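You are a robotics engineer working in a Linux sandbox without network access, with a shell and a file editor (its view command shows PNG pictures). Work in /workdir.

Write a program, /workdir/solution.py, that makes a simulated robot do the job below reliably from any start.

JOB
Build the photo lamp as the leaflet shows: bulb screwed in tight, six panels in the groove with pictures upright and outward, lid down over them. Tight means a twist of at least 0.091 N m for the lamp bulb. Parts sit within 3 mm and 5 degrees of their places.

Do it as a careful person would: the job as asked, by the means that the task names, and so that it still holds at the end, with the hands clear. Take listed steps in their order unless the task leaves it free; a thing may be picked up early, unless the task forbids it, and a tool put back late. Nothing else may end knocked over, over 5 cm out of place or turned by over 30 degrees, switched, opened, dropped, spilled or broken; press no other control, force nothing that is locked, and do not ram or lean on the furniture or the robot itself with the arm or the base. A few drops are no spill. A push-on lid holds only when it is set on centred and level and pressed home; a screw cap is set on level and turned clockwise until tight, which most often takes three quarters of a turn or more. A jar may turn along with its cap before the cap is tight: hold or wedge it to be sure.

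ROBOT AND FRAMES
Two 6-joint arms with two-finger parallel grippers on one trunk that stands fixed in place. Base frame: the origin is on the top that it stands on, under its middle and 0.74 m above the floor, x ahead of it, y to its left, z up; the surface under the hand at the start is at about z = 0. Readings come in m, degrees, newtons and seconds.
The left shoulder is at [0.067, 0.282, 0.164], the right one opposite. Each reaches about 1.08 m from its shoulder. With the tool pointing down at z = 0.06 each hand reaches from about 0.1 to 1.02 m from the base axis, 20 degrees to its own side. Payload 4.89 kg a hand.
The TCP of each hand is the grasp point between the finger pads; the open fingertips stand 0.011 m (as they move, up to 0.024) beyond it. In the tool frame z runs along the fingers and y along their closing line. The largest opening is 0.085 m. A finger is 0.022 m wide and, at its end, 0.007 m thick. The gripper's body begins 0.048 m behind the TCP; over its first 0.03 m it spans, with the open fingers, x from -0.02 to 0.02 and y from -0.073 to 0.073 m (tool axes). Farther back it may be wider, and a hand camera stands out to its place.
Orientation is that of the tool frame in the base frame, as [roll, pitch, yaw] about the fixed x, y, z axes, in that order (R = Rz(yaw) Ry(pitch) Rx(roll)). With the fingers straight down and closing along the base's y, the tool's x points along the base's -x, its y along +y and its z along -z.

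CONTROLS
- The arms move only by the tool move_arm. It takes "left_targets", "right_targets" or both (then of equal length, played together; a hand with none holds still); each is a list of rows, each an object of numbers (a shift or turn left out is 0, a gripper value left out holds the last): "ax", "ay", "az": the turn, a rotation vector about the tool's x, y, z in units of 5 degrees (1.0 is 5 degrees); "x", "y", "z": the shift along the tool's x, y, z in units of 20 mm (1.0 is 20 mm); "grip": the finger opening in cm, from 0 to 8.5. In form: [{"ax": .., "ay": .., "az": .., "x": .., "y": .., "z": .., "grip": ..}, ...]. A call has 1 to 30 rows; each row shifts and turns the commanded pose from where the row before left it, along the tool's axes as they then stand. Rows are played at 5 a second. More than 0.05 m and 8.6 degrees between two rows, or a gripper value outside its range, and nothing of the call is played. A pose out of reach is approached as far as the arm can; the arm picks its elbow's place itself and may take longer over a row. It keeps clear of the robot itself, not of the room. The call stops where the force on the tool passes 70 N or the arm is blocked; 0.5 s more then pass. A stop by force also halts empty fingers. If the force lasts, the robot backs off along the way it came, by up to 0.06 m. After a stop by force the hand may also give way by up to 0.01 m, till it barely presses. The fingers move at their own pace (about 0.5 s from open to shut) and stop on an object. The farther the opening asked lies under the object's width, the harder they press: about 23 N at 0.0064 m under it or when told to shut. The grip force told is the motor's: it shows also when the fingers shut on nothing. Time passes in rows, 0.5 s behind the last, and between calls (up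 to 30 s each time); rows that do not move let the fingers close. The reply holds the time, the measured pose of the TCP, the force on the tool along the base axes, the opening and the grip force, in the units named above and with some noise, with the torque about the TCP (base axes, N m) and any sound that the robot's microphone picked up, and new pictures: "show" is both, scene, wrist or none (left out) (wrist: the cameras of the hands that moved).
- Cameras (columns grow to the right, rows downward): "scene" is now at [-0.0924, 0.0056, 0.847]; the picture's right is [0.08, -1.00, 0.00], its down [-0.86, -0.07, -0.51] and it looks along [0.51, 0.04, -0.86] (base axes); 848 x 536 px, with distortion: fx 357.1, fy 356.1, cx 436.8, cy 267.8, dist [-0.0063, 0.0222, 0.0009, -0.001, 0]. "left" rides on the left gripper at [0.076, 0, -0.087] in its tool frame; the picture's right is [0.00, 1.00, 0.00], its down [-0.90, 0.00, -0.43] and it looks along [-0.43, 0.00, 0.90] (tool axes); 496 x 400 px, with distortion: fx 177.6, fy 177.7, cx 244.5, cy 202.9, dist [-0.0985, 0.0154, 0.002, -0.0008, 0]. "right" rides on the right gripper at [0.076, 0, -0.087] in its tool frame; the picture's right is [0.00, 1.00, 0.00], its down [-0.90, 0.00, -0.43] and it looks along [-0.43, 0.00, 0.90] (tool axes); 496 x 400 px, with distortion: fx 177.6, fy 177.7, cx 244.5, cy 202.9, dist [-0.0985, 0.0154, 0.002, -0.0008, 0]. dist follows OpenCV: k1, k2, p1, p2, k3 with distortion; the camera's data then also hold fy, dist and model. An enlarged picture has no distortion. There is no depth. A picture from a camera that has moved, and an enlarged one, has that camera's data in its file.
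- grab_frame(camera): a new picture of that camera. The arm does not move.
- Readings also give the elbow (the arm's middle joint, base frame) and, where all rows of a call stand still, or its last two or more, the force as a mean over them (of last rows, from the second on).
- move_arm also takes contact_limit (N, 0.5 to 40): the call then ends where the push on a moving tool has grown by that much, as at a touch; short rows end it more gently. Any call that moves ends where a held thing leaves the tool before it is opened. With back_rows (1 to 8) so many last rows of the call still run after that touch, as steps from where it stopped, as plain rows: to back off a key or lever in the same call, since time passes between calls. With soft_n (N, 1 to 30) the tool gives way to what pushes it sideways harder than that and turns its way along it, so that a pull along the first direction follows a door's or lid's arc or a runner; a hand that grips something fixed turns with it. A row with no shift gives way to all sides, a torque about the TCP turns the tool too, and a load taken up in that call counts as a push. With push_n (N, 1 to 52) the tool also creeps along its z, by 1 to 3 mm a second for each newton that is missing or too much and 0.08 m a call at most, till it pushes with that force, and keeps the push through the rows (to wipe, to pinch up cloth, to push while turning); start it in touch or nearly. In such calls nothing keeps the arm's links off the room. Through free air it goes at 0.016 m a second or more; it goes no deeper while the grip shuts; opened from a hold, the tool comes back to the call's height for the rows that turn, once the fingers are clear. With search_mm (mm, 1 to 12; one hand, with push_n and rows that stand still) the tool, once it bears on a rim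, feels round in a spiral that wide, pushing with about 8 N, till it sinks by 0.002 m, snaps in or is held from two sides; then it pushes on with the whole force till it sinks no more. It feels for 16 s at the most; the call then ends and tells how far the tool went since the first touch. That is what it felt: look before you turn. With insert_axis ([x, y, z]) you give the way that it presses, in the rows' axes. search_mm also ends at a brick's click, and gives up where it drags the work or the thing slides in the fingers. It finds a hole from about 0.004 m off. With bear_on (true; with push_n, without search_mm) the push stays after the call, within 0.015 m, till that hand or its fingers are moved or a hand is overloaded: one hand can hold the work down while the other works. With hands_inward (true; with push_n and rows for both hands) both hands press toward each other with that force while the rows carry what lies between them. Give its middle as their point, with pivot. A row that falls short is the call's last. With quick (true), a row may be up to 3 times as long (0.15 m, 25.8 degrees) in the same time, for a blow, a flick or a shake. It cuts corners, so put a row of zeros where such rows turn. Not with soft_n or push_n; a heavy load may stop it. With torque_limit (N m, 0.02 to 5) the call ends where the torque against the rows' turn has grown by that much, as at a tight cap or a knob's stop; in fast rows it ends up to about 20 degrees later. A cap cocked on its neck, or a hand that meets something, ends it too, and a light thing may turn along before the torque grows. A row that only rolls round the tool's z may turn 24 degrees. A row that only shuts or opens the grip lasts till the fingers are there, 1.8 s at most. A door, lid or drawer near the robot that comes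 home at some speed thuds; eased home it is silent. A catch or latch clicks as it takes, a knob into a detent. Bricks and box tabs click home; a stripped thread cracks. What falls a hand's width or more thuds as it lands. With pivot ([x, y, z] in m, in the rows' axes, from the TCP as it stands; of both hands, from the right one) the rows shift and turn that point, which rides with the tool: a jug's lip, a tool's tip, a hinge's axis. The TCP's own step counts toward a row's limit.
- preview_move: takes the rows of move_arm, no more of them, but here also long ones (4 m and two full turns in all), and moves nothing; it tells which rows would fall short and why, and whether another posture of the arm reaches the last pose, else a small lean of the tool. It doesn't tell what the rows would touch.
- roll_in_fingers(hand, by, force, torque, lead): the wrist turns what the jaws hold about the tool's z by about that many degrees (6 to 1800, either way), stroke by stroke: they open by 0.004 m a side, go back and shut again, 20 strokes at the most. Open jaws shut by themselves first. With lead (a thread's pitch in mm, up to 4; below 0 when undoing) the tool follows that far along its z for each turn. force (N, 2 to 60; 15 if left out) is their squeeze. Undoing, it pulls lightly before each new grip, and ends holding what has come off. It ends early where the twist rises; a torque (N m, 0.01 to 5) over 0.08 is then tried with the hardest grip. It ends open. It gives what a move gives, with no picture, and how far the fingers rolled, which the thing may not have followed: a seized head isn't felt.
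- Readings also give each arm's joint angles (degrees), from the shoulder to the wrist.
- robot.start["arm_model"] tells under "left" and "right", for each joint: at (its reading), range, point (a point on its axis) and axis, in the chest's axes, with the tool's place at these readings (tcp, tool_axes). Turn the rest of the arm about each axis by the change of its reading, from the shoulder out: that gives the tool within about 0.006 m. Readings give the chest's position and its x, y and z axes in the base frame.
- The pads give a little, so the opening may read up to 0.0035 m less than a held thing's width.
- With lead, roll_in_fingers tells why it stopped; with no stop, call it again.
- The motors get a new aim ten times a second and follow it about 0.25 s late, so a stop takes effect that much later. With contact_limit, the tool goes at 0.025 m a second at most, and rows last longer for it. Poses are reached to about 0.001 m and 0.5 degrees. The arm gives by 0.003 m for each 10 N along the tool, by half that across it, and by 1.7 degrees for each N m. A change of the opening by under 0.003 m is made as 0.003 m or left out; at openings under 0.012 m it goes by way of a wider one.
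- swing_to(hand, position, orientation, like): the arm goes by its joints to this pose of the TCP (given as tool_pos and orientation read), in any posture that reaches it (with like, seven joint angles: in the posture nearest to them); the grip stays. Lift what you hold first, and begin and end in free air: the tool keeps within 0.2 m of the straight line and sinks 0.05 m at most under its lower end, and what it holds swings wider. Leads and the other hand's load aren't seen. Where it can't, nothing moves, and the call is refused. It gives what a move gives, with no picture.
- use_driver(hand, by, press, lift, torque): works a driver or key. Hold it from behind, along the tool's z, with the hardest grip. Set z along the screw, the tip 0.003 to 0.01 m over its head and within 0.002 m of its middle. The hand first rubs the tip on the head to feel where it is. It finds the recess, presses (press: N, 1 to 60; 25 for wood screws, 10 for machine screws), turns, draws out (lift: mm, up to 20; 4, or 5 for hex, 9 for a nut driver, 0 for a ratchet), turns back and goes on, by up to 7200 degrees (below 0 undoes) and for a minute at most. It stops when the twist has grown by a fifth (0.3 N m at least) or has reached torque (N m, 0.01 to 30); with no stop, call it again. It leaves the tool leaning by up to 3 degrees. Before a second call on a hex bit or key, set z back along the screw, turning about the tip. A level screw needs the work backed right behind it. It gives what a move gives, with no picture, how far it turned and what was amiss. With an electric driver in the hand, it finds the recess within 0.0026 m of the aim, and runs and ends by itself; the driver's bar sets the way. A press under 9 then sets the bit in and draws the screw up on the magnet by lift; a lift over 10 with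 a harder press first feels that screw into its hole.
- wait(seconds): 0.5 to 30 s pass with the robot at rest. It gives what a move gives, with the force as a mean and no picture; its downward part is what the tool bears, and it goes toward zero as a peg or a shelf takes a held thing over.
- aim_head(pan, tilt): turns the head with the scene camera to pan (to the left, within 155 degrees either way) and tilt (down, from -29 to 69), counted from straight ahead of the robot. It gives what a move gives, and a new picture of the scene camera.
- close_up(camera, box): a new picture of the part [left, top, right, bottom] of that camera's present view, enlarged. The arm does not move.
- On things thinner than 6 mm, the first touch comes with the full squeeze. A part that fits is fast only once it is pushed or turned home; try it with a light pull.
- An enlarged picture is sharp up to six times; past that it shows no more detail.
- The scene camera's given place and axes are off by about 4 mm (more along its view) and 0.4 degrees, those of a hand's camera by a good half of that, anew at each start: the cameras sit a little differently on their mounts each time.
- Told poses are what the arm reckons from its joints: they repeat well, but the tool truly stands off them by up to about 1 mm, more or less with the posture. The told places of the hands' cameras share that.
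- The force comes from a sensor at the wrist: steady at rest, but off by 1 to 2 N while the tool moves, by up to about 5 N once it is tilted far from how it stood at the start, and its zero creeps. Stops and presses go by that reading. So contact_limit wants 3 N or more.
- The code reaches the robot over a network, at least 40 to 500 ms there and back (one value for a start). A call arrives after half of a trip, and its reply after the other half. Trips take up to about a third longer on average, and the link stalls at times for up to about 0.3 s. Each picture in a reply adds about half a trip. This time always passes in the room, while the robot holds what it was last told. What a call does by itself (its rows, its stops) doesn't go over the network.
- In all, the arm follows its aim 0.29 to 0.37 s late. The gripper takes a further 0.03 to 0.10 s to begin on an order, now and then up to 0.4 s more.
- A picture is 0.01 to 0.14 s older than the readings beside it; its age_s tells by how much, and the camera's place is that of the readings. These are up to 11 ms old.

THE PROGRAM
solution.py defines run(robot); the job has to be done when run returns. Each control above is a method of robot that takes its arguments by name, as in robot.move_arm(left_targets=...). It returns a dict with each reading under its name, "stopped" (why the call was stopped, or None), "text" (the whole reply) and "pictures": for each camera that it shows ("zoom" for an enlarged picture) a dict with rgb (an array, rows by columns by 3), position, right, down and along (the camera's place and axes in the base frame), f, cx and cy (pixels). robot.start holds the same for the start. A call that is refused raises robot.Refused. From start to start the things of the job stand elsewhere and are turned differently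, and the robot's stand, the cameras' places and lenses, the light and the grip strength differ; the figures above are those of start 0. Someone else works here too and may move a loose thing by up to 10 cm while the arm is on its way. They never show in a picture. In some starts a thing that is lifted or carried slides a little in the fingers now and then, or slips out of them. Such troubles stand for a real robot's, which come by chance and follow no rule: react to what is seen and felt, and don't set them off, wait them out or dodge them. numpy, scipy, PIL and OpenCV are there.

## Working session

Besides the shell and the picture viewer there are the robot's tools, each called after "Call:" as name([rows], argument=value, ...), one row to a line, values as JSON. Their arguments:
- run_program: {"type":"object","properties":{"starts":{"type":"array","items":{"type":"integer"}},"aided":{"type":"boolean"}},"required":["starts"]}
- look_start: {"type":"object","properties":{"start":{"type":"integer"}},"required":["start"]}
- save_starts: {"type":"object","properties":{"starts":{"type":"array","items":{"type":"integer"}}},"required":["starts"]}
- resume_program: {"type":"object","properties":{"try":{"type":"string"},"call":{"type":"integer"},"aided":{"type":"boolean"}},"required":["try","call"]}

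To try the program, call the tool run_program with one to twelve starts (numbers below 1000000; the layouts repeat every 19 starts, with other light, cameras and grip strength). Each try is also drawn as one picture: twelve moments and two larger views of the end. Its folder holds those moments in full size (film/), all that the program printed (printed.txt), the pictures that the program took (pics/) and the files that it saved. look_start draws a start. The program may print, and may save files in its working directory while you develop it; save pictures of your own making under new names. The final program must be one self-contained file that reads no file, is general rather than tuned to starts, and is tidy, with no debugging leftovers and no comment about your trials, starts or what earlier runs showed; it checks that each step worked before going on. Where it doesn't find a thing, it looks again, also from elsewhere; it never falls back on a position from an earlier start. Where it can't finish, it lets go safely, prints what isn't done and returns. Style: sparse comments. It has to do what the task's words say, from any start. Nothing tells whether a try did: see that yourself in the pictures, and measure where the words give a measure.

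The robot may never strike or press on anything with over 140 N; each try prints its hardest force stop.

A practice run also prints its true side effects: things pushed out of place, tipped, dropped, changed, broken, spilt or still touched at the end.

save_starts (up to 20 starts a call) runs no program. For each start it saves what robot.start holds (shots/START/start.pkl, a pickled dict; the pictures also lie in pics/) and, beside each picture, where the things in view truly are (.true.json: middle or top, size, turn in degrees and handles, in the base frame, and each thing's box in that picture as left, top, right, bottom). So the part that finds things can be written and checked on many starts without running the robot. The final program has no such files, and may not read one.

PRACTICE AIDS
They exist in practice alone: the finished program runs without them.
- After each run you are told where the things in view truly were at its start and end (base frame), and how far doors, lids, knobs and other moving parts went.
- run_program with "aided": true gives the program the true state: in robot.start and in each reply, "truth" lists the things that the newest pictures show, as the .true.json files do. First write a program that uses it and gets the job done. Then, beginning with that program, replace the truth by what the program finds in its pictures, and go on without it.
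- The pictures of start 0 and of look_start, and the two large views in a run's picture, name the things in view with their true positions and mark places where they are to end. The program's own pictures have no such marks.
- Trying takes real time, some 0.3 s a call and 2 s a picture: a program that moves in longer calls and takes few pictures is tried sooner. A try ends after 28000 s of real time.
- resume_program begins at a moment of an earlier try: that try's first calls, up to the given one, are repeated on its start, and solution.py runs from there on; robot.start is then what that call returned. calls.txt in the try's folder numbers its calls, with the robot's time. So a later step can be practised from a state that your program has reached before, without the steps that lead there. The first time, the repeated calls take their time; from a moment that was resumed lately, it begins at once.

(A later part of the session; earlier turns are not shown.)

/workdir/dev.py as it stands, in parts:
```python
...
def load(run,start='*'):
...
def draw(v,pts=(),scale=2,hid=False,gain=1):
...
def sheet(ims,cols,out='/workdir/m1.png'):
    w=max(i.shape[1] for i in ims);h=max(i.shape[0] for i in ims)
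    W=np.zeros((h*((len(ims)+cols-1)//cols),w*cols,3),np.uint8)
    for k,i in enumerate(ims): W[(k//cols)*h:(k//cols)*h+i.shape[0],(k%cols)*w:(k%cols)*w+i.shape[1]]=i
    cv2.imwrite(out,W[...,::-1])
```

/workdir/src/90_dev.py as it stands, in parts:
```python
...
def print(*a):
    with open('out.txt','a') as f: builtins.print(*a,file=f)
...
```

View /workdir/m1.png

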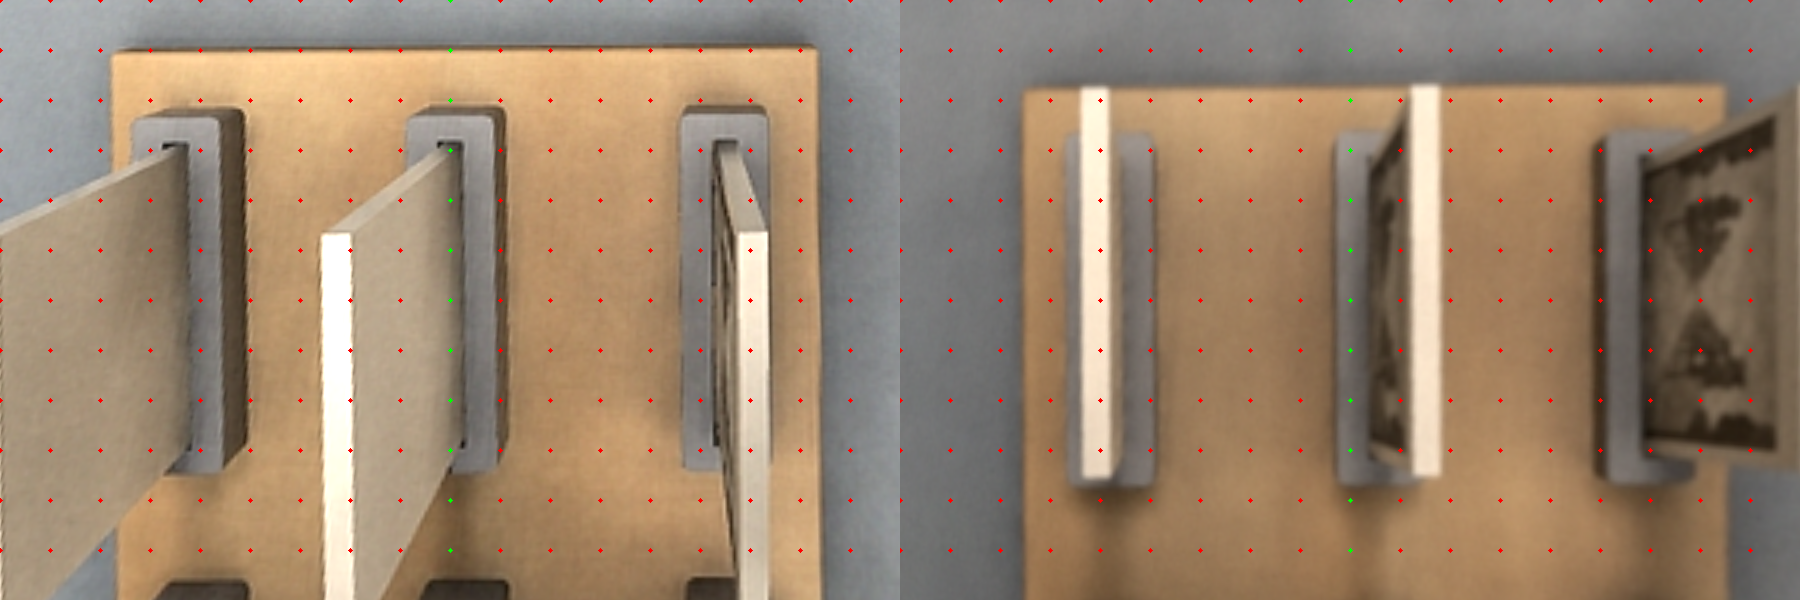

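```bash
cd /workdir; ls; cat src/10_core.py
```

```text
all.png
common.py
dev.py
exp.py
geo1.py
m1.png
m2.png
m3.png
mont.py
pics
runs
shots
solution.py
src
start0
t1.py
t2.py
t3.py
truth.txt
x0.npy
"""Builds the photo lamp: bulb, six panels, lid."""
import cv2
import numpy as np
from scipy.ndimage import gaussian_filter1d, map_coordinates
from scipy.optimize import least_squares
from scipy.spatial.transform import Rotation

# Sizes of the parts, in metres. Hexagons are given by their apothem.
PLATE, PLATE_Z, RIM = 0.0535, 0.024, 0.065
GROOVE, GROOVE_Z = 0.056, 0.012
SOCKET_Z = 0.040
PANEL = np.array([0.0590, 0.004, 0.090])
BOARD_Z, HOLDER_Z = 0.009, 0.023
HOLDERS = [np.array([x, y, 0.0]) for y in (-0.05, 0.05) for x in (0.055, 0.0, -0.055)]
BULB_R, BULB_LENGTH, COLLAR, DOME, PITCH = 0.013, 0.066, 0.018, 0.053, 0.0028
LID_TOP, KNOB_TOP, KNOB_R = 0.012, 0.034, 0.0125

X, Y, Z = np.eye(3)


class Trouble(Exception):
    """A step did not work."""


# ---------------------------------------------------------------- geometry

def unit(v):
    return v / np.linalg.norm(v, axis=-1, keepdims=True)


def turn(vector):
    return Rotation.from_rotvec(vector, degrees=True).as_matrix()


def turn_of(R):
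    return Rotation.from_matrix(R).as_rotvec(degrees=True)


def pose(p=(0, 0, 0), R=np.eye(3)):
    T = np.eye(4)
    T[:3, :3], T[:3, 3] = R, p
    return T


def flat(x, y, yaw, z=0.0):
    return pose([x, y, z], turn(yaw * Z))


def nudge(T, step):
    """T shifted (m) and turned (degrees) in its own axes."""
    return T @ pose(step[:3], turn(step[3:6]))


def shifted(T, d):
    return pose(d) @ T


def apply(T, P):
    return np.asarray(P) @ T[:3, :3].T + T[:3, 3]


def inv(T):
    return np.linalg.inv(T)


def heading(v):
    return np.degrees(np.arctan2(v[1], v[0]))


def angle(a, b):
    return np.degrees(np.arccos(np.clip(unit(a) @ unit(b), -1, 1)))


def wrap(a, period=360.0):
    return (a + period / 2) % period - period / 2


def gap(A, B):
    """Distance and angle between two poses."""
    return np.linalg.norm(A[:3, 3] - B[:3, 3]), np.linalg.norm(turn_of(A[:3, :3].T @ B[:3, :3]))


def downward(p, yaw):
    """Tool pose with the fingers down; the camera is on the side opposite to the heading yaw."""
    return pose(p, turn(yaw * Z) @ np.diag([-1.0, 1.0, -1.0]))


def corners(low, high):
    return np.array([[x, y, z] for x in (low[0], high[0]) for y in (low[1], high[1]) for z in (low[2], high[2])])


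def segment(a, b, count, margin=0.08):
    """Points and tangents along a straight edge."""
    a, b = np.asarray(a, float), np.asarray(b, float)
    s = np.linspace(margin, 1 - margin, count)[:, None]
    return np.c_[a + s * (b - a), np.tile(unit(b - a), (count, 1))]


def hexagon(apothem, z):
    a = np.radians(60 * np.arange(6))
    return np.c_[np.cos(a), np.sin(a), 0 * a] * apothem / np.cos(np.pi / 6) + z * Z


def outline(points, count):
    return np.vstack([segment(a, b, count) for a, b in zip(points, np.roll(points, -1, 0))])


def circle(radius, z, count):
    a = np.linspace(0, 2 * np.pi, count, endpoint=False)
    return np.c_[radius * np.cos(a), radius * np.sin(a), z + 0 * a, -np.sin(a), np.cos(a), 0 * a]


def rectangle(a, b, z):
    return np.array([[a, b, z], [-a, b, z], [-a, -b, z], [a, -b, z]])


def grid(*ranges):
    return np.stack(np.meshgrid(*ranges, indexing="ij"), -1).reshape(-1, len(ranges))


def steps(limit, step):
    count = int(round(limit / step))
    return step * np.arange(-count, count + 1)


def placed(T, edges):
    return np.c_[apply(T, edges[:, :3]), edges[:, 3:6] @ T[:3, :3].T]


# ---------------------------------------------------------------- pictures

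def brightness(rgb):
    return np.log(rgb.mean(-1) + 8)


def darkness(rgb):
    return -brightness(rgb)


def whiteness(rgb):
    return np.log(rgb[..., 2] + 8)


def woodiness(rgb):
    return np.log((rgb[..., 0] + 8) / (rgb[..., 2] + 8))


def slopes(image, blur, knee):
    """The gradient, with lengths that level off at 1 beyond `knee`."""
    image = cv2.GaussianBlur(image.astype(np.float32), (0, 0), blur)
    g = np.dstack([cv2.Sobel(image, cv2.CV_32F, 1, 0), cv2.Sobel(image, cv2.CV_32F, 0, 1)]) / 8
    return g / (np.linalg.norm(g, axis=2, keepdims=True) + knee)


class View:
    """A picture with its camera. Hulls in `hidden` cover whatever lies behind them."""

    def __init__(self, picture, mount=np.zeros(6), tool=None):
        self.rgb = np.asarray(picture["rgb"], np.float32)
        self.size = np.array(self.rgb.shape[1::-1])
        axes = np.c_[picture["right"], picture["down"], picture["along"]]
        self.told = pose(picture["position"], Rotation.from_matrix(axes).as_matrix())
        self.focal = np.array([picture["f"], picture.get("fy", picture["f"])])
        self.centre = np.array([picture["cx"], picture["cy"]])
        self.dist = picture.get("dist")
        self.tool = tool
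        self.hidden = []
        self.remount(mount)

    def remount(self, mount):
        self.T = nudge(self.told, mount)
        self.eye = self.T[:3, 3]

    def pixels(self, P):
        c = (np.asarray(P) - self.eye) @ self.T[:3, :3]
        xy = c[..., :2] / np.maximum(c[..., 2:], 1e-3)
        if self.dist is not None:
            k1, k2, p1, p2, k3 = self.dist
            xy = np.clip(xy, -3, 3)
            x, y = xy[..., 0], xy[..., 1]
            r = x * x + y * y
            g = 1 + r * (k1 + r * (k2 + r * k3))
            xy = np.stack([x * g + 2 * p1 * x * y + p2 * (r + 2 * x * x),
                           y * g + 2 * p2 * x * y + p1 * (r + 2 * y * y)], -1)
        return xy * self.focal + self.centre

    def cover(self, hulls):
        mask = np.zeros(self.rgb.shape[:2], np.uint8)
        for hull in hulls:
            uv = np.clip(self.pixels(hull), -8000, 8000).round().astype(np.int32)
            cv2.fillConvexPoly(mask, cv2.convexHull(uv), 1)
        return mask

    def free(self):
        mask = cv2.dilate(self.cover(self.hidden), np.ones((5, 5), np.uint8)) == 0
        mask[:3], mask[-3:], mask[:, :3], mask[:, -3:] = False, False, False, False
        return mask

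    def sees(self, P):
        uv = np.clip(self.pixels(P).round(), 0, self.size - 1).astype(int)
        return self.free()[uv[..., 1], uv[..., 0]]

    def sample(self, uv, image=None):
        image = self.rgb if image is None else image
        at = [uv[..., 1], uv[..., 0]]
        return np.stack([map_coordinates(image[..., k], at, order=1, mode="nearest")
                         for k in range(image.shape[2])], -1)

    def colours(self, P):
        return self.sample(self.pixels(P))

    def plan(self, middle, half, step):
        """The level plane through `middle` seen from above: colours, visibility and places."""
        a, b = (np.arange(-h, h + step / 2, step) for h in np.broadcast_to(half, 2))
        P = np.stack(np.broadcast_arrays(a[None, :], b[:, None], 0.0), -1) + middle
        uv = self.pixels(P).astype(np.float32)
        scale = step * self.focal[0] / np.linalg.norm(middle - self.eye)
        image = cv2.GaussianBlur(self.rgb, (0, 0), max(0.4 * scale, 0.5))
        return cv2.remap(image, uv[..., 0], uv[..., 1], cv2.INTER_LINEAR, borderMode=cv2.BORDER_REPLICATE), self.sees(P), P

    def best_shift(self, shapes, shifts, channel, blur):
        """Tries each wire shape at each shift on the gradient of a channel: (score, shape's index, shift)."""
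        field = slopes(channel(self.rgb), blur, 0.03 / blur) * self.free()[..., None]
        best = (-1.0, 0, shifts[0])
        for k, edges in enumerate(shapes):
            P = edges[None, :, :3] + shifts[:, None]
            uv = self.pixels(P)
            along = unit(self.pixels(P + 1e-4 * edges[:, 3:6]) - uv + 1e-9)
            u, v = np.moveaxis(np.clip(uv.round(), 0, self.size - 1).astype(int), -1, 0)
            score = (field[v, u, 0] * along[..., 1] - field[v, u, 1] * along[..., 0]).mean(1)
            if score.max() > best[0]:
                best = (score.max(), k, shifts[score.argmax()])
        return best

    def edges(self, edges, signs, reach, channel=None):
        """Finds the strongest edge across each model edge point, within `reach` pixels.

        Sign 1 wants the side left of the tangent brighter, -1 darker, 0 takes any change of colour."""
        uv = self.pixels(edges[:, :3])
        along = unit(self.pixels(edges[:, :3] + 1e-4 * edges[:, 3:6]) - uv + 1e-9)
        across = np.c_[along[:, 1], -along[:, 0]]
        s = np.arange(-reach - 2, reach + 2.01, 0.5)
        line = uv[:, None] + s[None, :, None] * across[:, None]
        profile = sum(self.sample(line + k * along[:, None]) for k in (-1.5, 0, 1.5)) / 3
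        if channel is not None:
            profile = 100 * channel(profile)[..., None]
        slope = 2 * gaussian_filter1d(profile, 1.8, axis=1, order=1, mode="nearest")
        signs = np.broadcast_to(signs, len(edges))[:, None]
        strength = np.where(signs == 0, np.sqrt((slope ** 2).mean(2)), signs * slope.mean(2))
        k = (strength[:, 4:-4] * (1 - 0.4 * (s[4:-4] / reach) ** 2)).argmax(1) + 4
        rows = np.arange(len(k))
        a, b, c = strength[rows, k - 1], strength[rows, k], strength[rows, k + 1]
        offset = s[k] + 0.5 * np.clip(0.5 * (a - c) / np.minimum(a - 2 * b + c, -1e-6), -1, 1)
        seen = self.sees(edges[:, :3])
        found = seen & (b > 0.8 + 0.015 * profile[rows, k].mean(1))
        return uv + offset[:, None] * across, across, found, seen


class Fit:
    """Least squares of a wire model on the edges of some views.

    model(x, view) gives edge points with tangents, and their signs; `slack` is how far x may stray from zero."""

    def __init__(self, views, model, slack, reaches=(8, 4, 2), channel=None):
        slack = np.asarray(slack, float)
        scaled = np.zeros(len(slack))
        for reach in reaches:
            hits = [view.edges(*model(scaled * slack, view), reach, channel) for view in views]

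            def misses(s):
                return [((view.pixels(model(s * slack, view)[0][:, :3]) - uv) * across).sum(1)[found]
                        for view, (uv, across, found, _) in zip(views, hits)]

            def residuals(s):
                r = np.concatenate(misses(s)) / (0.2 * reach)
                return np.r_[np.sign(r) * np.sqrt(np.log1p(r * r)), s]

            scaled = least_squares(residuals, scaled, max_nfev=15, ftol=1e-4).x
        self.x = scaled * slack
        self.seen = [hit[3] for hit in hits]
        self.good = [hit[2].copy() for hit in hits]
        for good, miss in zip(self.good, misses(scaled)):
            good[good] = np.abs(miss) < 1.0
        self.count = sum(good.sum() for good in self.good)
        self.share = self.count / max(sum(seen.sum() for seen in self.seen), 1)
```

```bash
cd /workdir; cat src/20_arm.py; cat src/30_see.py; cat src/90_dev.py; cat dev.py; cat t3.py
```

```text
# ---------------------------------------------------------------- arms

CAMERA = pose([0.076, 0, -0.087], np.c_[Y, unit(np.array([-0.902, 0, -0.431])), unit(np.array([-0.431, 0, 0.902]))])


def finger_hulls(width):
    """Convex pieces of the gripper, in tool axes."""
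    tip = 0.0245 - 0.0135 * (width / 0.085) ** 2
    half = width / 2
    pieces = [corners([-0.02, -0.073, -0.078], [0.02, 0.073, -0.048])]
    for side in (1, -1):
        pad = corners([-0.012, half, tip - 0.04], [0.012, half + 0.009, tip + 0.001])
        link = np.vstack([corners([-0.016, half + 0.005, tip - 0.04], [0.016, half + 0.022, tip - 0.018]),
                          corners([-0.02, 0.012, -0.07], [0.02, 0.05 + 0.6 * half, -0.05])])
        pieces += [pad * [1, side, 1], link * [1, side, 1]]
    return pieces


def route(A, B, spin=0.0, step=0.04, swing=8.0):
    """Poses on the straight way from A to B, with `spin` more degrees about the tool's z."""
    normal = np.cross(A[:3, 2], B[:3, 2])
    lean = angle(A[:3, 2], B[:3, 2]) * unit(normal + 1e-12)
    roll = heading((turn(lean) @ A[:3, :3]).T @ B[:3, 0]) + spin
    shift = B[:3, 3] - A[:3, 3]
    count = int(np.ceil(max(np.linalg.norm(shift) / step, np.hypot(np.linalg.norm(lean), roll) / swing, 1) - 1e-9))
    return [pose(A[:3, 3] + s * shift, turn(s * lean) @ A[:3, :3] @ turn(s * roll * Z))
            for s in np.arange(1, count + 1) / count]


def rows_of(start, poses):
    rows = []
    for A, B in zip([start] + poses, poses):
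        D = inv(A) @ B
        values = np.r_[D[:3, 3] / 0.02, turn_of(D[:3, :3]) / 5]
        rows.append(dict(zip(("x", "y", "z", "ax", "ay", "az"), map(float, values))))
    return rows


class Arm:
    def __init__(self, robot, name, readings):
        self.robot, self.name, self.readings = robot, name, readings
        self.side = 1 if name == "left" else -1
        chest = np.array(readings["chest position"])
        self.root = chest + robot.start["arm_model"][name]["point"][0]
        self.lens = {k: v for k, v in robot.start["pictures"][name].items()}
        self.mount = np.zeros(6)
        self.aim = self.tool

    def read(self, what):
        return self.readings[f"{self.name}_{what}"]

    @property
    def tool(self):
        return pose(self.read("tool_pos"), Rotation.from_euler("xyz", self.read("orientation"), degrees=True).as_matrix())

    @property
    def width(self):
        return self.read("grip_width")

    def solve(self, T):
        """Joint angles (base, shoulder, elbow, pitch, bend, roll) and link points for a tool pose, or None."""
        mirror = np.array([1, -self.side, 1])
        z, x = T[:3, 2] * mirror, T[:3, 0] * mirror
        wrist = (T[:3, 3] - self.root) * mirror - 0.242 * z
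        radius = np.hypot(*wrist[:2])
        if radius < 0.14:
            return None
        base = heading(wrist) - np.degrees(np.arcsin(0.134 / radius))
        ahead, inward = turn(base * Z).T[:2]
        link = unit(np.cross(z, inward))
        hub = wrist - 0.1 * link - 0.127 * inward
        length = np.hypot(hub @ ahead, hub[2])
        if not 0.13 < length < 0.81:
            return None
        elbow = np.degrees(np.arccos((length ** 2 - 0.425 ** 2 - 0.392 ** 2) / (2 * 0.425 * 0.392)))
        lift = np.arctan2(hub @ ahead, hub[2]) - np.arccos((length ** 2 + 0.425 ** 2 - 0.392 ** 2) / (2 * 0.425 * length))
        pitch = np.degrees(lift) + elbow + 90 - np.degrees(np.arctan2(link @ ahead, link[2]))
        roll = np.degrees(np.arctan2(np.cross(-link, x) @ z, -link @ x))
        joints = np.array([base, np.degrees(lift), elbow, wrap(pitch - 100) + 100, angle(z, inward), roll])
        knee = 0.425 * (np.sin(lift) * ahead + np.cos(lift) * Z)
        points = np.array([0.138 * inward, knee + 0.138 * inward, knee, hub, wrist - 0.1 * link, wrist])
        return joints, points * mirror + self.root

    def can_follow(self, poses, start=None):
        last = self.solve(self.aim if start is None else start)
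        for T in poses:
            here = self.solve(T)
            if here is None or last is None:
                return False
            joints = here[0]
            if np.any(joints < [-165, -92, 8, -60, 15, -172]) or np.any(joints > [165, 108, 162, 268, 165, 172]):
                return False
            if np.abs(joints - last[0]).max() > 60:
                return False
            last = here
        return True

    def way(self, A, B, **pace):
        """The way from A to B that keeps the joints in range, or None."""
        for spin in (0, 360, -360):
            poses = route(A, B, spin, **pace)
            if self.can_follow(poses, A):
                return poses
        return None

    def send(self, rows, **options):
        reply = self.robot.move_arm(**{self.name + "_targets": rows}, **options)
        self.readings.update(reply)
        return reply["stopped"]

    def follow(self, poses, grip=None, **options):
        """Plays the poses; returns why the arm stopped, or None."""
        for k in range(0, len(poses), 30):
            part = poses[k:k + 30]
            rows = rows_of(self.aim, part)
            if grip is not None and k == 0:
                rows[0]["grip"] = 100 * grip
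            stopped = self.send(rows, **options)
            self.aim = self.tool if stopped else part[-1]
            if stopped:
                return stopped
        return None

    def move(self, *goals, grip=None, step=0.04, swing=8.0, rest=0):
        poses = []
        for A, B in zip((self.aim,) + goals, goals):
            part = self.way(A, B, step=step, swing=swing)
            if part is None:
                raise Trouble(f"the {self.name} arm has no way to {B[:3, 3].round(3)}")
            poses += part
        stopped = self.follow(poses + poses[-1:] * rest, grip)
        if stopped:
            raise Trouble(stopped)

    def grip(self, width):
        self.send([{"grip": 100 * width}])

    def look(self, points=None):
        """A picture of the hand's camera: whole, or enlarged so that it holds these points."""
        if points is None:
            picture = self.robot.grab_frame(camera=self.name)["pictures"][self.name]
        else:
            lens = View(self.lens)
            lens.told = self.tool @ CAMERA
            lens.remount(self.mount)
            uv = lens.pixels(points)
            low, high = np.clip([uv.min(0) - 4, uv.max(0) + 4], 0, lens.size)
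            half = np.maximum((high - low) / 2, [42, 34])
            middle = np.clip((low + high) / 2, half, lens.size - half)
            box = [int(v) for v in np.r_[middle - half, middle + half]]
            picture = self.robot.close_up(camera=self.name, box=box)["pictures"]["zoom"]
        view = View(picture, self.mount, self.tool)
        view.hidden = [apply(view.tool, hull) for hull in finger_hulls(self.width)]
        return view


# ---------------------------------------------------------------- finding the parts

BENCH = np.array([0.33, -0.08, 0.0]), np.array([0.30, 0.66])


def peaks(score, count, radius):
    score = score.copy()
    for _ in range(count):
        i, j = np.unravel_index(score.argmax(), score.shape)
        yield i, j
        cv2.circle(score, (int(j), int(i)), int(radius), -9.0, -1)


def vote(view, channel, edges, z, period, count=3, area=BENCH, step=0.002):
    """The best places (score, pose) for a level outline whose left side is high in the channel."""
    rgb, seen, P = view.plan(area[0] * [1, 1, 0] + z * Z, area[1], step)
    field = slopes(channel(rgb), 1.0, 0.03) * seen[..., None]
    half = int(np.linalg.norm(edges[:, :2], axis=1).max() / step) + 2
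    yaws = np.arange(0, period, 3.0)
    best, which = np.full(seen.shape, -9, np.float32), np.zeros(seen.shape)
    for yaw in yaws:
        e = placed(flat(0, 0, yaw), edges)
        j, i = (e[:, :2] / step + half).round().astype(int).T
        score = 0
        for k, weights in enumerate((-e[:, 4], e[:, 3])):
            kernel = np.zeros((2 * half + 1,) * 2, np.float32)
            np.add.at(kernel, (i, j), weights / len(e))
            score = score + cv2.filter2D(field[..., k], -1, kernel, borderType=cv2.BORDER_CONSTANT)
        which[score > best] = yaw
        best = np.maximum(best, score)
    return [(best[i, j], flat(*P[i, j, :2], which[i, j])) for i, j in peaks(best, count, 0.04 / step)]


def slid(T, x):
    return nudge(T, [x[0], x[1], 0, 0, 0, x[2]])


def same_way(T, like, period):
    """T turned by a multiple of its symmetry to lie closest to `like`."""
    off = heading(T[:3, :3].T @ like[:3, 0])
    return T @ flat(0, 0, off - wrap(off, period))


# The base: origin on the bench, x towards a corner.

PLATE_EDGES = outline(hexagon(PLATE, PLATE_Z), 20)
RIM_EDGES = outline(hexagon(RIM, PLATE_Z)[::-1], 10)


def base_hull(B, top=PLATE_Z):
    return apply(B, np.vstack([hexagon(RIM + 0.002, 0), hexagon(RIM + 0.002, top)]))


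def groove(B, face):
    """Where a panel's foot belongs; y points outward."""
    return B @ flat(0, 0, 30 + 60 * face) @ flat(GROOVE, 0, -90, GROOVE_Z)


def fit_base(view, B, slack=(0.004, 0.004, 3), reaches=(8, 4, 2)):
    fit = Fit([view], lambda x, _: (placed(slid(B, x), PLATE_EDGES), 1), slack, reaches)
    return slid(B, fit.x), fit


def find_base(view, area=BENCH):
    for score, B in vote(view, brightness, np.vstack([PLATE_EDGES, RIM_EDGES]), PLATE_Z, 60, area=area):
        B, fit = fit_base(view, B, reaches=(max(3, view.focal[0] / 60), 3, 2))
        if score > 0.4 and fit.share > 0.7 and fit.count > 50:
            return B
    return None


def calibrate(views, bases):
    """The camera's true seat on the hand, from views of the base: (mount, base, miss in pixels)."""
    tips = hexagon(PLATE, PLATE_Z)
    seen = []
    for view, B in zip(views, bases):
        B = same_way(B, bases[0], 60)
        fit = Fit([view], lambda x, _: (placed(nudge(B, x), PLATE_EDGES), 1), [0.005] * 3 + [3] * 3, (5, 3, 2))
        seen.append(view.pixels(apply(nudge(B, fit.x), tips)))
    scale = np.array([0.003] * 3 + [0.5] * 3 + [0.02, 0.02, 5])

    def residuals(s):
        x = s * scale
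        for view in views:
            view.remount(x[:6])
        P = apply(slid(bases[0], x[6:]), tips)
        return np.r_[np.concatenate([(view.pixels(P) - uv).ravel() for view, uv in zip(views, seen)]) / 0.4, s]

    s = least_squares(residuals, np.zeros(9)).x
    miss = 0.4 * np.sqrt(np.mean(residuals(s)[:-9] ** 2))
    return s[:6] * scale[:6], slid(bases[0], s[6:] * scale[6:]), miss


def switch_face(views, B):
    """The side of the base that bears the red switch."""
    patch = grid(steps(0.006, 0.001), [0.0095, 0.011], np.arange(-0.006, 0.006, 0.001))
    redness = np.zeros(6)
    for face in range(6):
        P = apply(groove(B, face), patch)
        for view in views:
            r, g, b = view.colours(P).T + 6
            redness[face] = max(redness[face], np.percentile(np.log(r / np.maximum(g, b)) * view.sees(P), 85))
    return int(redness.argmax())


# The panel board: origin on the bench, x across the panels.

BOARD_EDGES = outline(rectangle(0.075, 0.098, BOARD_Z), 30)
HOLDER_EDGES = np.vstack([segment(h + [x, y, HOLDER_Z], h + [x, -y, HOLDER_Z], 14)
                          for h in HOLDERS for x, y in ((0.0088, 0.0355), (-0.0088, -0.0355))])


def board_hull(D):
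    return apply(D, corners([-0.075, -0.098, 0], [0.075, 0.098, 0.1]))


def holder(D, k):
    """The foot of the panel in holder k; y points to the board's front."""
    return D @ flat(*HOLDERS[k][:2], 90, BOARD_Z)


def fit_board(view, D, slack=(0.005, 0.005, 3)):
    reach = max(3, 0.005 * view.focal[0] / np.linalg.norm(view.eye - D[:3, 3]))
    fit = Fit([view], lambda x, _: (placed(slid(D, x), BOARD_EDGES), 1), slack, (reach, 4, 2), woodiness)
    return slid(D, fit.x), fit


def find_board(view, area=BENCH):
    holders = HOLDER_EDGES - np.r_[(HOLDER_Z - BOARD_Z) * Z, 0, 0, 0]
    for score, D in vote(view, woodiness, np.vstack([BOARD_EDGES, holders]), BOARD_Z + 0.004, 180, area=area):
        D, fit = fit_board(view, same_way(D, np.eye(4), 180))
        if score > 0.25 and fit.share > 0.5:
            return D
    return None


# A panel: origin at the middle of its foot, z up, y through the picture.

def panel_hull(T, margin=0.0005):
    return apply(T, corners(-PANEL * [0.5, 0.5, 0] - margin, PANEL * [0.5, 0.5, 1] + margin))


# The lid: origin at the middle of its lower edge, x towards a corner.

LID_EDGES = outline(hexagon(RIM, LID_TOP), 16)


def lid_hull(T):
    return apply(T, np.vstack([hexagon(RIM + 0.001, 0), hexagon(RIM + 0.001, LID_TOP), KNOB_TOP * Z]))


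def lid_outline(T, eye):
    """Its silhouette: the lower edge of each side that faces the eye, else the upper one."""
    eye = apply(inv(T), eye)
    outward = np.cross(LID_EDGES[:, 3:6], Z)
    edges = LID_EDGES.copy()
    edges[outward @ eye > RIM, 2] = 0
    return edges


def fit_lid(views, T, slack=(0.005, 0.005, 0.005, 6, 6, 3), reaches=(12, 6, 3, 2)):
    shapes = {id(view): np.vstack([lid_outline(T, view.eye), circle(0.011, KNOB_TOP, 24)]) for view in views}
    signs = np.r_[-np.ones(len(LID_EDGES)), np.zeros(24)]
    fit = Fit(views, lambda x, view: (placed(nudge(T, x), shapes[id(view)]), signs), slack, reaches)
    return nudge(T, fit.x), fit


def find_lids(view, z=BOARD_Z, area=BENCH):
    """Places of dark hexagons of the lid's size, best first."""
    found = []
    inside = np.vstack([hexagon(r, LID_TOP) for r in (0.02, 0.03, 0.04, 0.05)])
    for score, T in vote(view, darkness, LID_EDGES, z + LID_TOP, 60, 4, area):
        T = shifted(T, z * Z)
        contrast = np.median(brightness(view.colours(apply(T, outline(hexagon(RIM + 0.015, LID_TOP), 6)[:, :3]))))
        contrast -= np.percentile(brightness(view.colours(apply(T, inside))), 70)
        if score > 0.3 and contrast > 0.15:
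            found.append(T)
    return found


# The bulb: origin at the tip of its thread, z towards the dome.

def bulb_hull(T):
    rings = ((0.004, 0), (0.0135, 0.015), (0.0135, 0.058), (0.007, BULB_LENGTH + 0.001))
    return apply(T, np.vstack([circle(r, z, 12)[:, :3] for r, z in rings]))


def bulb_outline(T, eye):
    """Its silhouette in its own axes, running anticlockwise as the eye sees it."""
    eye = apply(inv(T), eye)
    near = np.hypot(*eye[:2])
    facing = flat(0, 0, heading(eye))
    edge = np.arccos(min(BULB_R / max(near, 1e-6), 0.9))
    x, y = BULB_R * np.cos(edge), BULB_R * np.sin(edge)
    parts = [segment([x, y, COLLAR], [x, y, DOME], 16), segment([x, -y, DOME], [x, -y, COLLAR], 16)]

    sight = np.array([near, 0, eye[2] - DOME])
    toward, sine = unit(sight), BULB_R / np.linalg.norm(sight)
    up = np.cross(toward, Y)
    a = np.linspace(0.15, np.pi - 0.15, 20)[:, None]
    rim = 0.985 * BULB_R * (sine * toward + np.sqrt(1 - sine ** 2) * (np.cos(a) * Y + np.sin(a) * up))
    parts.append(np.c_[DOME * Z + rim, np.cos(a) * up - np.sin(a) * Y])

    slant = np.degrees(np.arctan2(near, eye[2] - COLLAR))
    radius, z, side = (BULB_R, COLLAR, 1) if slant < 35 else (0.0095, 0.013, 1 if slant < 90 else -1)
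    a = np.linspace(-1.0, 1.0, 10)
    parts.append(np.c_[side * radius * np.cos(a), radius * np.sin(a), z + 0 * a, -side * np.sin(a), np.cos(a), 0 * a])
    return placed(facing, np.vstack(parts))


def fit_bulb(views, T, slack, reaches=(8, 4, 2)):
    """slack is for shifts along and turns about the bulb's axes; the turns are about its middle."""
    def moved(x):
        return nudge(T @ pose(0.035 * Z), np.r_[x, 0]) @ pose(-0.035 * Z)

    shapes = {id(view): bulb_outline(T, view.eye) for view in views}
    fit = Fit(views, lambda x, view: (placed(moved(x), shapes[id(view)]), 0), slack, reaches)
    return moved(fit.x), fit


def lying_bulb(middle, yaw):
    """x points down, z along the heading yaw."""
    axis = turn(yaw * Z) @ X
    return pose(middle - 0.04 * axis, np.c_[-Z, np.cross(axis, -Z), axis])


def white_spots(view, count=5):
    """Middles of white patches about as wide as the bulb, clearest first."""
    step = 0.002
    rgb, seen, P = view.plan(BENCH[0] + (BOARD_Z + BULB_R) * Z, BENCH[1], step)
    white = whiteness(rgb)
    small, large = (cv2.morphologyEx(white, cv2.MORPH_OPEN, cv2.getStructuringElement(cv2.MORPH_ELLIPSE, (k, k)))
                    for k in (9, 23))
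    score = cv2.GaussianBlur((small - large) * (small - np.median(white[seen]) > 0) * seen, (0, 0), 4)
    return [P[i, j] for i, j in peaks(score, count, 0.045 / step) if score[i, j] > 0.06]


def find_bulb(view, spot, spread=0.018):
    """The bulb near a spot of the picture, lying or standing in its ring: (score, pose), or None."""
    def at(z):
        return view.eye + (spot - view.eye) * (z - view.eye[2]) / (spot[2] - view.eye[2])

    shifts = grid(steps(spread, 0.002), steps(spread, 0.002), [0.0])
    blur = max(1.0, 0.0012 * view.focal[0] / np.linalg.norm(spot - view.eye))
    lying = [lying_bulb(at(BOARD_Z + BULB_R), yaw) for yaw in range(0, 360, 10)]
    first = lying[view.best_shift([placed(T, bulb_outline(T, view.eye)) for T in lying], shifts, whiteness, blur)[1]]
    middle, yaw = apply(first, 0.04 * Z), heading(first[:3, 2])
    guesses = [(lying_bulb(middle, yaw + flip), [0.004, 0.004, 0.004, 8, 1]) for flip in (0, 180)]
    guesses.append((pose(at(0.05) - 0.04 * Z), [0.004, 0.004, 0.001, 2, 2]))
    results = []
    for T, slack in guesses:
        shape = placed(T, bulb_outline(T, view.eye))
        T = shifted(T, view.best_shift([shape], shifts, whiteness, blur)[2])
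        T, fit = fit_bulb([view], T, slack, (3 * blur, 1.5 * blur, 2))
        score = view.best_shift([placed(T, bulb_outline(T, view.eye))], np.zeros((1, 3)), whiteness, 1.5)[0]
        body, thread = (np.median(brightness(view.colours(apply(T, grid(steps(0.003, 0.003), steps(0.003, 0.003), z)))))
                        for z in ([0.03, 0.04, 0.05], [0.003, 0.005, 0.007]))
        if T[2, 2] < 0.7:
            score += 0.3 * np.clip(body - thread - 0.35, -1, 0)
        results.append((score * (0.5 + 0.5 * fit.share), T))
    return max(results, key=lambda result: result[0])


def find_leaflet(view):
    """Points on the leaflet's face, from where its foot meets the bench."""
    rgb, seen, P = view.plan(*BENCH, 0.004)
    light = brightness(rgb)
    tint = woodiness(rgb)
    paper = seen & (light > np.median(light[seen]) + 0.25) & (tint < np.median(tint[seen]) + 0.45)
    paper = cv2.morphologyEx(paper.astype(np.uint8), cv2.MORPH_CLOSE, np.ones((3, 3), np.uint8))
    count, labels, stats, _ = cv2.connectedComponentsWithStats(paper)
    wide = [k for k in range(1, count) if stats[k, cv2.CC_STAT_HEIGHT] * 0.004 > 0.3]
    if not wide:
        return np.zeros((0, 3))
    sheet = labels == max(wide, key=lambda k: stats[k, cv2.CC_STAT_AREA])
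    foot = np.array([P[i, sheet[i].argmax()] for i in range(0, len(sheet), 5) if sheet[i].any()])
    return np.vstack([foot + [0.35 * z, 0, z] for z in np.arange(0, 0.27, 0.03)])


import pickle, builtins
LOG=[]
def print(*a):
    with open('out.txt','a') as f: builtins.print(*a,file=f)
np.set_printoptions(precision=4,suppress=True,linewidth=200)
def show(arm,tag=''):
    L=arm.readings;h=arm.name
    extra=[l for l in L['text'].split('\n') if not l.startswith(('left_','right_','time','chest','head pan','stops so','truth','left joints allow','right joints allow','stopped'))]
    print(' ',tag,h,'t',L['time'],L[h+'_tool_pos'],'err',np.round((arm.tool-arm.aim)[:3,3]*1000,1),np.round(turn_of(arm.tool[:3,:3]@arm.aim[:3,:3].T),2),'F',L[h+'_wrist_force'],'T',L[h+'_ft_torque'],'w',L[h+'_grip_width'],L[h+'_gripper_force'],(L['stopped'] or '')[:110],extra or '')
_follow,_look,_grip=Arm.follow,Arm.look,Arm.grip
def follow(self,*a,**k):
    r=_follow(self,*a,**k);show(self,'go');return r
def grip(self,*a,**k):
    r=_grip(self,*a,**k);show(self,'grip');return r
def look(self,*a,**k):
    v=_look(self,*a,**k)
    d=dict(v.__dict__);d['rgb']=v.rgb.astype(np.uint8);d['hand']=self.name;d['mount']=self.mount.copy();d['width']=self.width
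    print('  look',len(LOG),self.name);LOG.append(1)
    with open('views.pkl','ab') as f: pickle.dump(d,f)
    return v
Arm.follow,Arm.look,Arm.grip=follow,look,grip
import pickle,glob,sys
for f in sorted(glob.glob('/workdir/src/[1-8]*.py')): exec(compile(open(f).read(),f,'exec'))
np.set_printoptions(precision=4,suppress=True,linewidth=200)
def load(run,start='*'):
    d=glob.glob(f'/workdir/runs/{int(run):03d}_start{start}')[0]
    out=[]
    with open(d+'/views.pkl','rb') as f:
        while True:
            try: s=pickle.load(f)
            except EOFError: break
            v=View.__new__(View);v.__dict__.update(s);v.rgb=v.rgb.astype(np.float32);out.append(v)
    return out
def draw(v,pts=(),scale=2,hid=False,gain=1):
    im=cv2.resize(np.clip(v.rgb*gain,0,255).astype(np.uint8),None,fx=scale,fy=scale,interpolation=cv2.INTER_CUBIC)
    if hid:
        m=cv2.resize(v.cover(v.hidden),None,fx=scale,fy=scale,interpolation=cv2.INTER_NEAREST)>0
        im[m]=im[m]*0.7+np.array([0,0,70])
    for P,col in pts:
        if len(P):
          for u in (v.pixels(np.asarray(P)[:,:3])+.5)*scale-.5: cv2.circle(im,(int(np.clip(u[0],-9e3,9e3)*16),int(np.clip(u[1],-9e3,9e3)*16)),20,col,-1,cv2.LINE_AA,4)
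    return im
def fitpts(f,E,i=0):
    return [(E[f.good[i]],(0,255,0)),(E[f.seen[i]&~f.good[i]],(255,0,0))]
def sheet(ims,cols,out='/workdir/m1.png'):
    w=max(i.shape[1] for i in ims);h=max(i.shape[0] for i in ims)
    W=np.zeros((h*((len(ims)+cols-1)//cols),w*cols,3),np.uint8)
    for k,i in enumerate(ims): W[(k//cols)*h:(k//cols)*h+i.shape[0],(k%cols)*w:(k%cols)*w+i.shape[1]]=i
    cv2.imwrite(out,W[...,::-1])
from dev import *
import time
ims=[]
def e(T,t,per): return 'none' if T is None else f"{(T[:2,3]-t['centre'][:2])*1000} {wrap(heading(T[:3,0])-t['yaw'],per):.1f}"
np.set_printoptions(precision=1)
for r,s in [(7,17)]+[(8,s) for s in (0,1,4,8,12,18)]:
    V=load(r,s);t=pickle.load(open(f'runs/{r:03d}_start{s}/truth.pkl','rb'));t0=time.time()
    print('start',s,'base',e(find_base(V[0]),t['photo lamp base'],60),e(find_base(V[1]),t['photo lamp base'],60),'board',e(find_board(V[0]),t['panel board'],90),e(find_board(V[1]),t['panel board'],90),e(find_board(V[2]),t['panel board'],90))
    lids=find_lids(V[1]);print('  lid',[e(T,t['photo lamp lid'],60) for T in lids],end=' ')
    T,f=fit_lid(V[4:6],find_lids(V[4])[0]);print(e(T,t['photo lamp lid'],60),round(T[2,3],4),round(angle(T[:3,2],Z),1),t['photo lamp lid']['tilt'],round(f.share,2))
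    c=np.array(t['lamp bulb']['centre']);sp=white_spots(V[1])
    print('  spots',[(round(np.linalg.norm((p-c)[:2])*1000),round(find_bulb(V[1],p)[0],2)) for p in sp],end=' ')
    sc,T=find_bulb(V[3],c+[.005,.005,0]);print(round(sc,2),(apply(T,.033*Z)-c)*1000,T[:3,2].round(2),round(wrap(heading(T[:3,2])-t['lamp bulb']['yaw'],90),1),round(time.time()-t0,1))
    F=find_leaflet(V[1])
    ims+=[draw(V[3],[(placed(T,bulb_outline(T,V[3].eye)),(0,255,0))],1),draw(V[1],[(F,(255,0,0))],1)]
sheet(ims[:12],4)
```

```bash
cd /workdir; ls runs; cat > t4.py <<'E'
from dev import *
ims=[]
for r,s in [(7,17)]+[(8,s) for s in (0,1,4,8,12,18)]:
    V=load(r,s);print(s,len(V),[v.rgb.shape for v in V], V[4].eye, V[-1].eye)
    ims+=[draw(V[4],[],1),draw(V[-1],[],1)]
sheet(ims[:12],4)
E
python t4.py
```

```text
002_start0
003_start0
004_start0
005_start0
006_start17
007_start17
008_start0
008_start1
008_start12
008_start18
008_start4
008_start8
17 5 [(400, 496, 3), (400, 496, 3), (394, 496, 3), (394, 496, 3), (394, 496, 3)] [ 0.254  -0.3458  0.2678] [ 0.254  -0.3458  0.2678]
0 6 [(400, 496, 3), (400, 496, 3), (394, 496, 3), (394, 496, 3), (394, 496, 3), (394, 496, 3)] [ 0.2545 -0.2477  0.2673] [ 0.2887 -0.1617  0.2077]
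1 6 [(400, 496, 3), (400, 496, 3), (394, 496, 3), (394, 496, 3), (394, 496, 3), (394, 496, 3)] [ 0.2552 -0.5209  0.2669] [ 0.2894 -0.4347  0.2072]
4 6 [(400, 496, 3), (400, 496, 3), (394, 496, 3), (394, 496, 3), (394, 496, 3), (394, 496, 3)] [ 0.3273 -0.3746  0.2676] [ 0.3618 -0.2883  0.2076]
8 6 [(400, 496, 3), (400, 496, 3), (394, 496, 3), (394, 496, 3), (394, 496, 3), (394, 496, 3)] [ 0.2925 -0.4733  0.267 ] [ 0.3266 -0.387   0.2072]
12 6 [(400, 496, 3), (400, 496, 3), (394, 496, 3), (394, 496, 3), (394, 496, 3), (394, 496, 3)] [ 0.3397 -0.3263  0.2673] [ 0.3736 -0.2401  0.2073]
18 6 [(400, 496, 3), (400, 496, 3), (394, 496, 3), (394, 496, 3), (394, 496, 3), (394, 496, 3)] [ 0.2548 -0.352   0.2675] [ 0.2889 -0.2667  0.2075]
```

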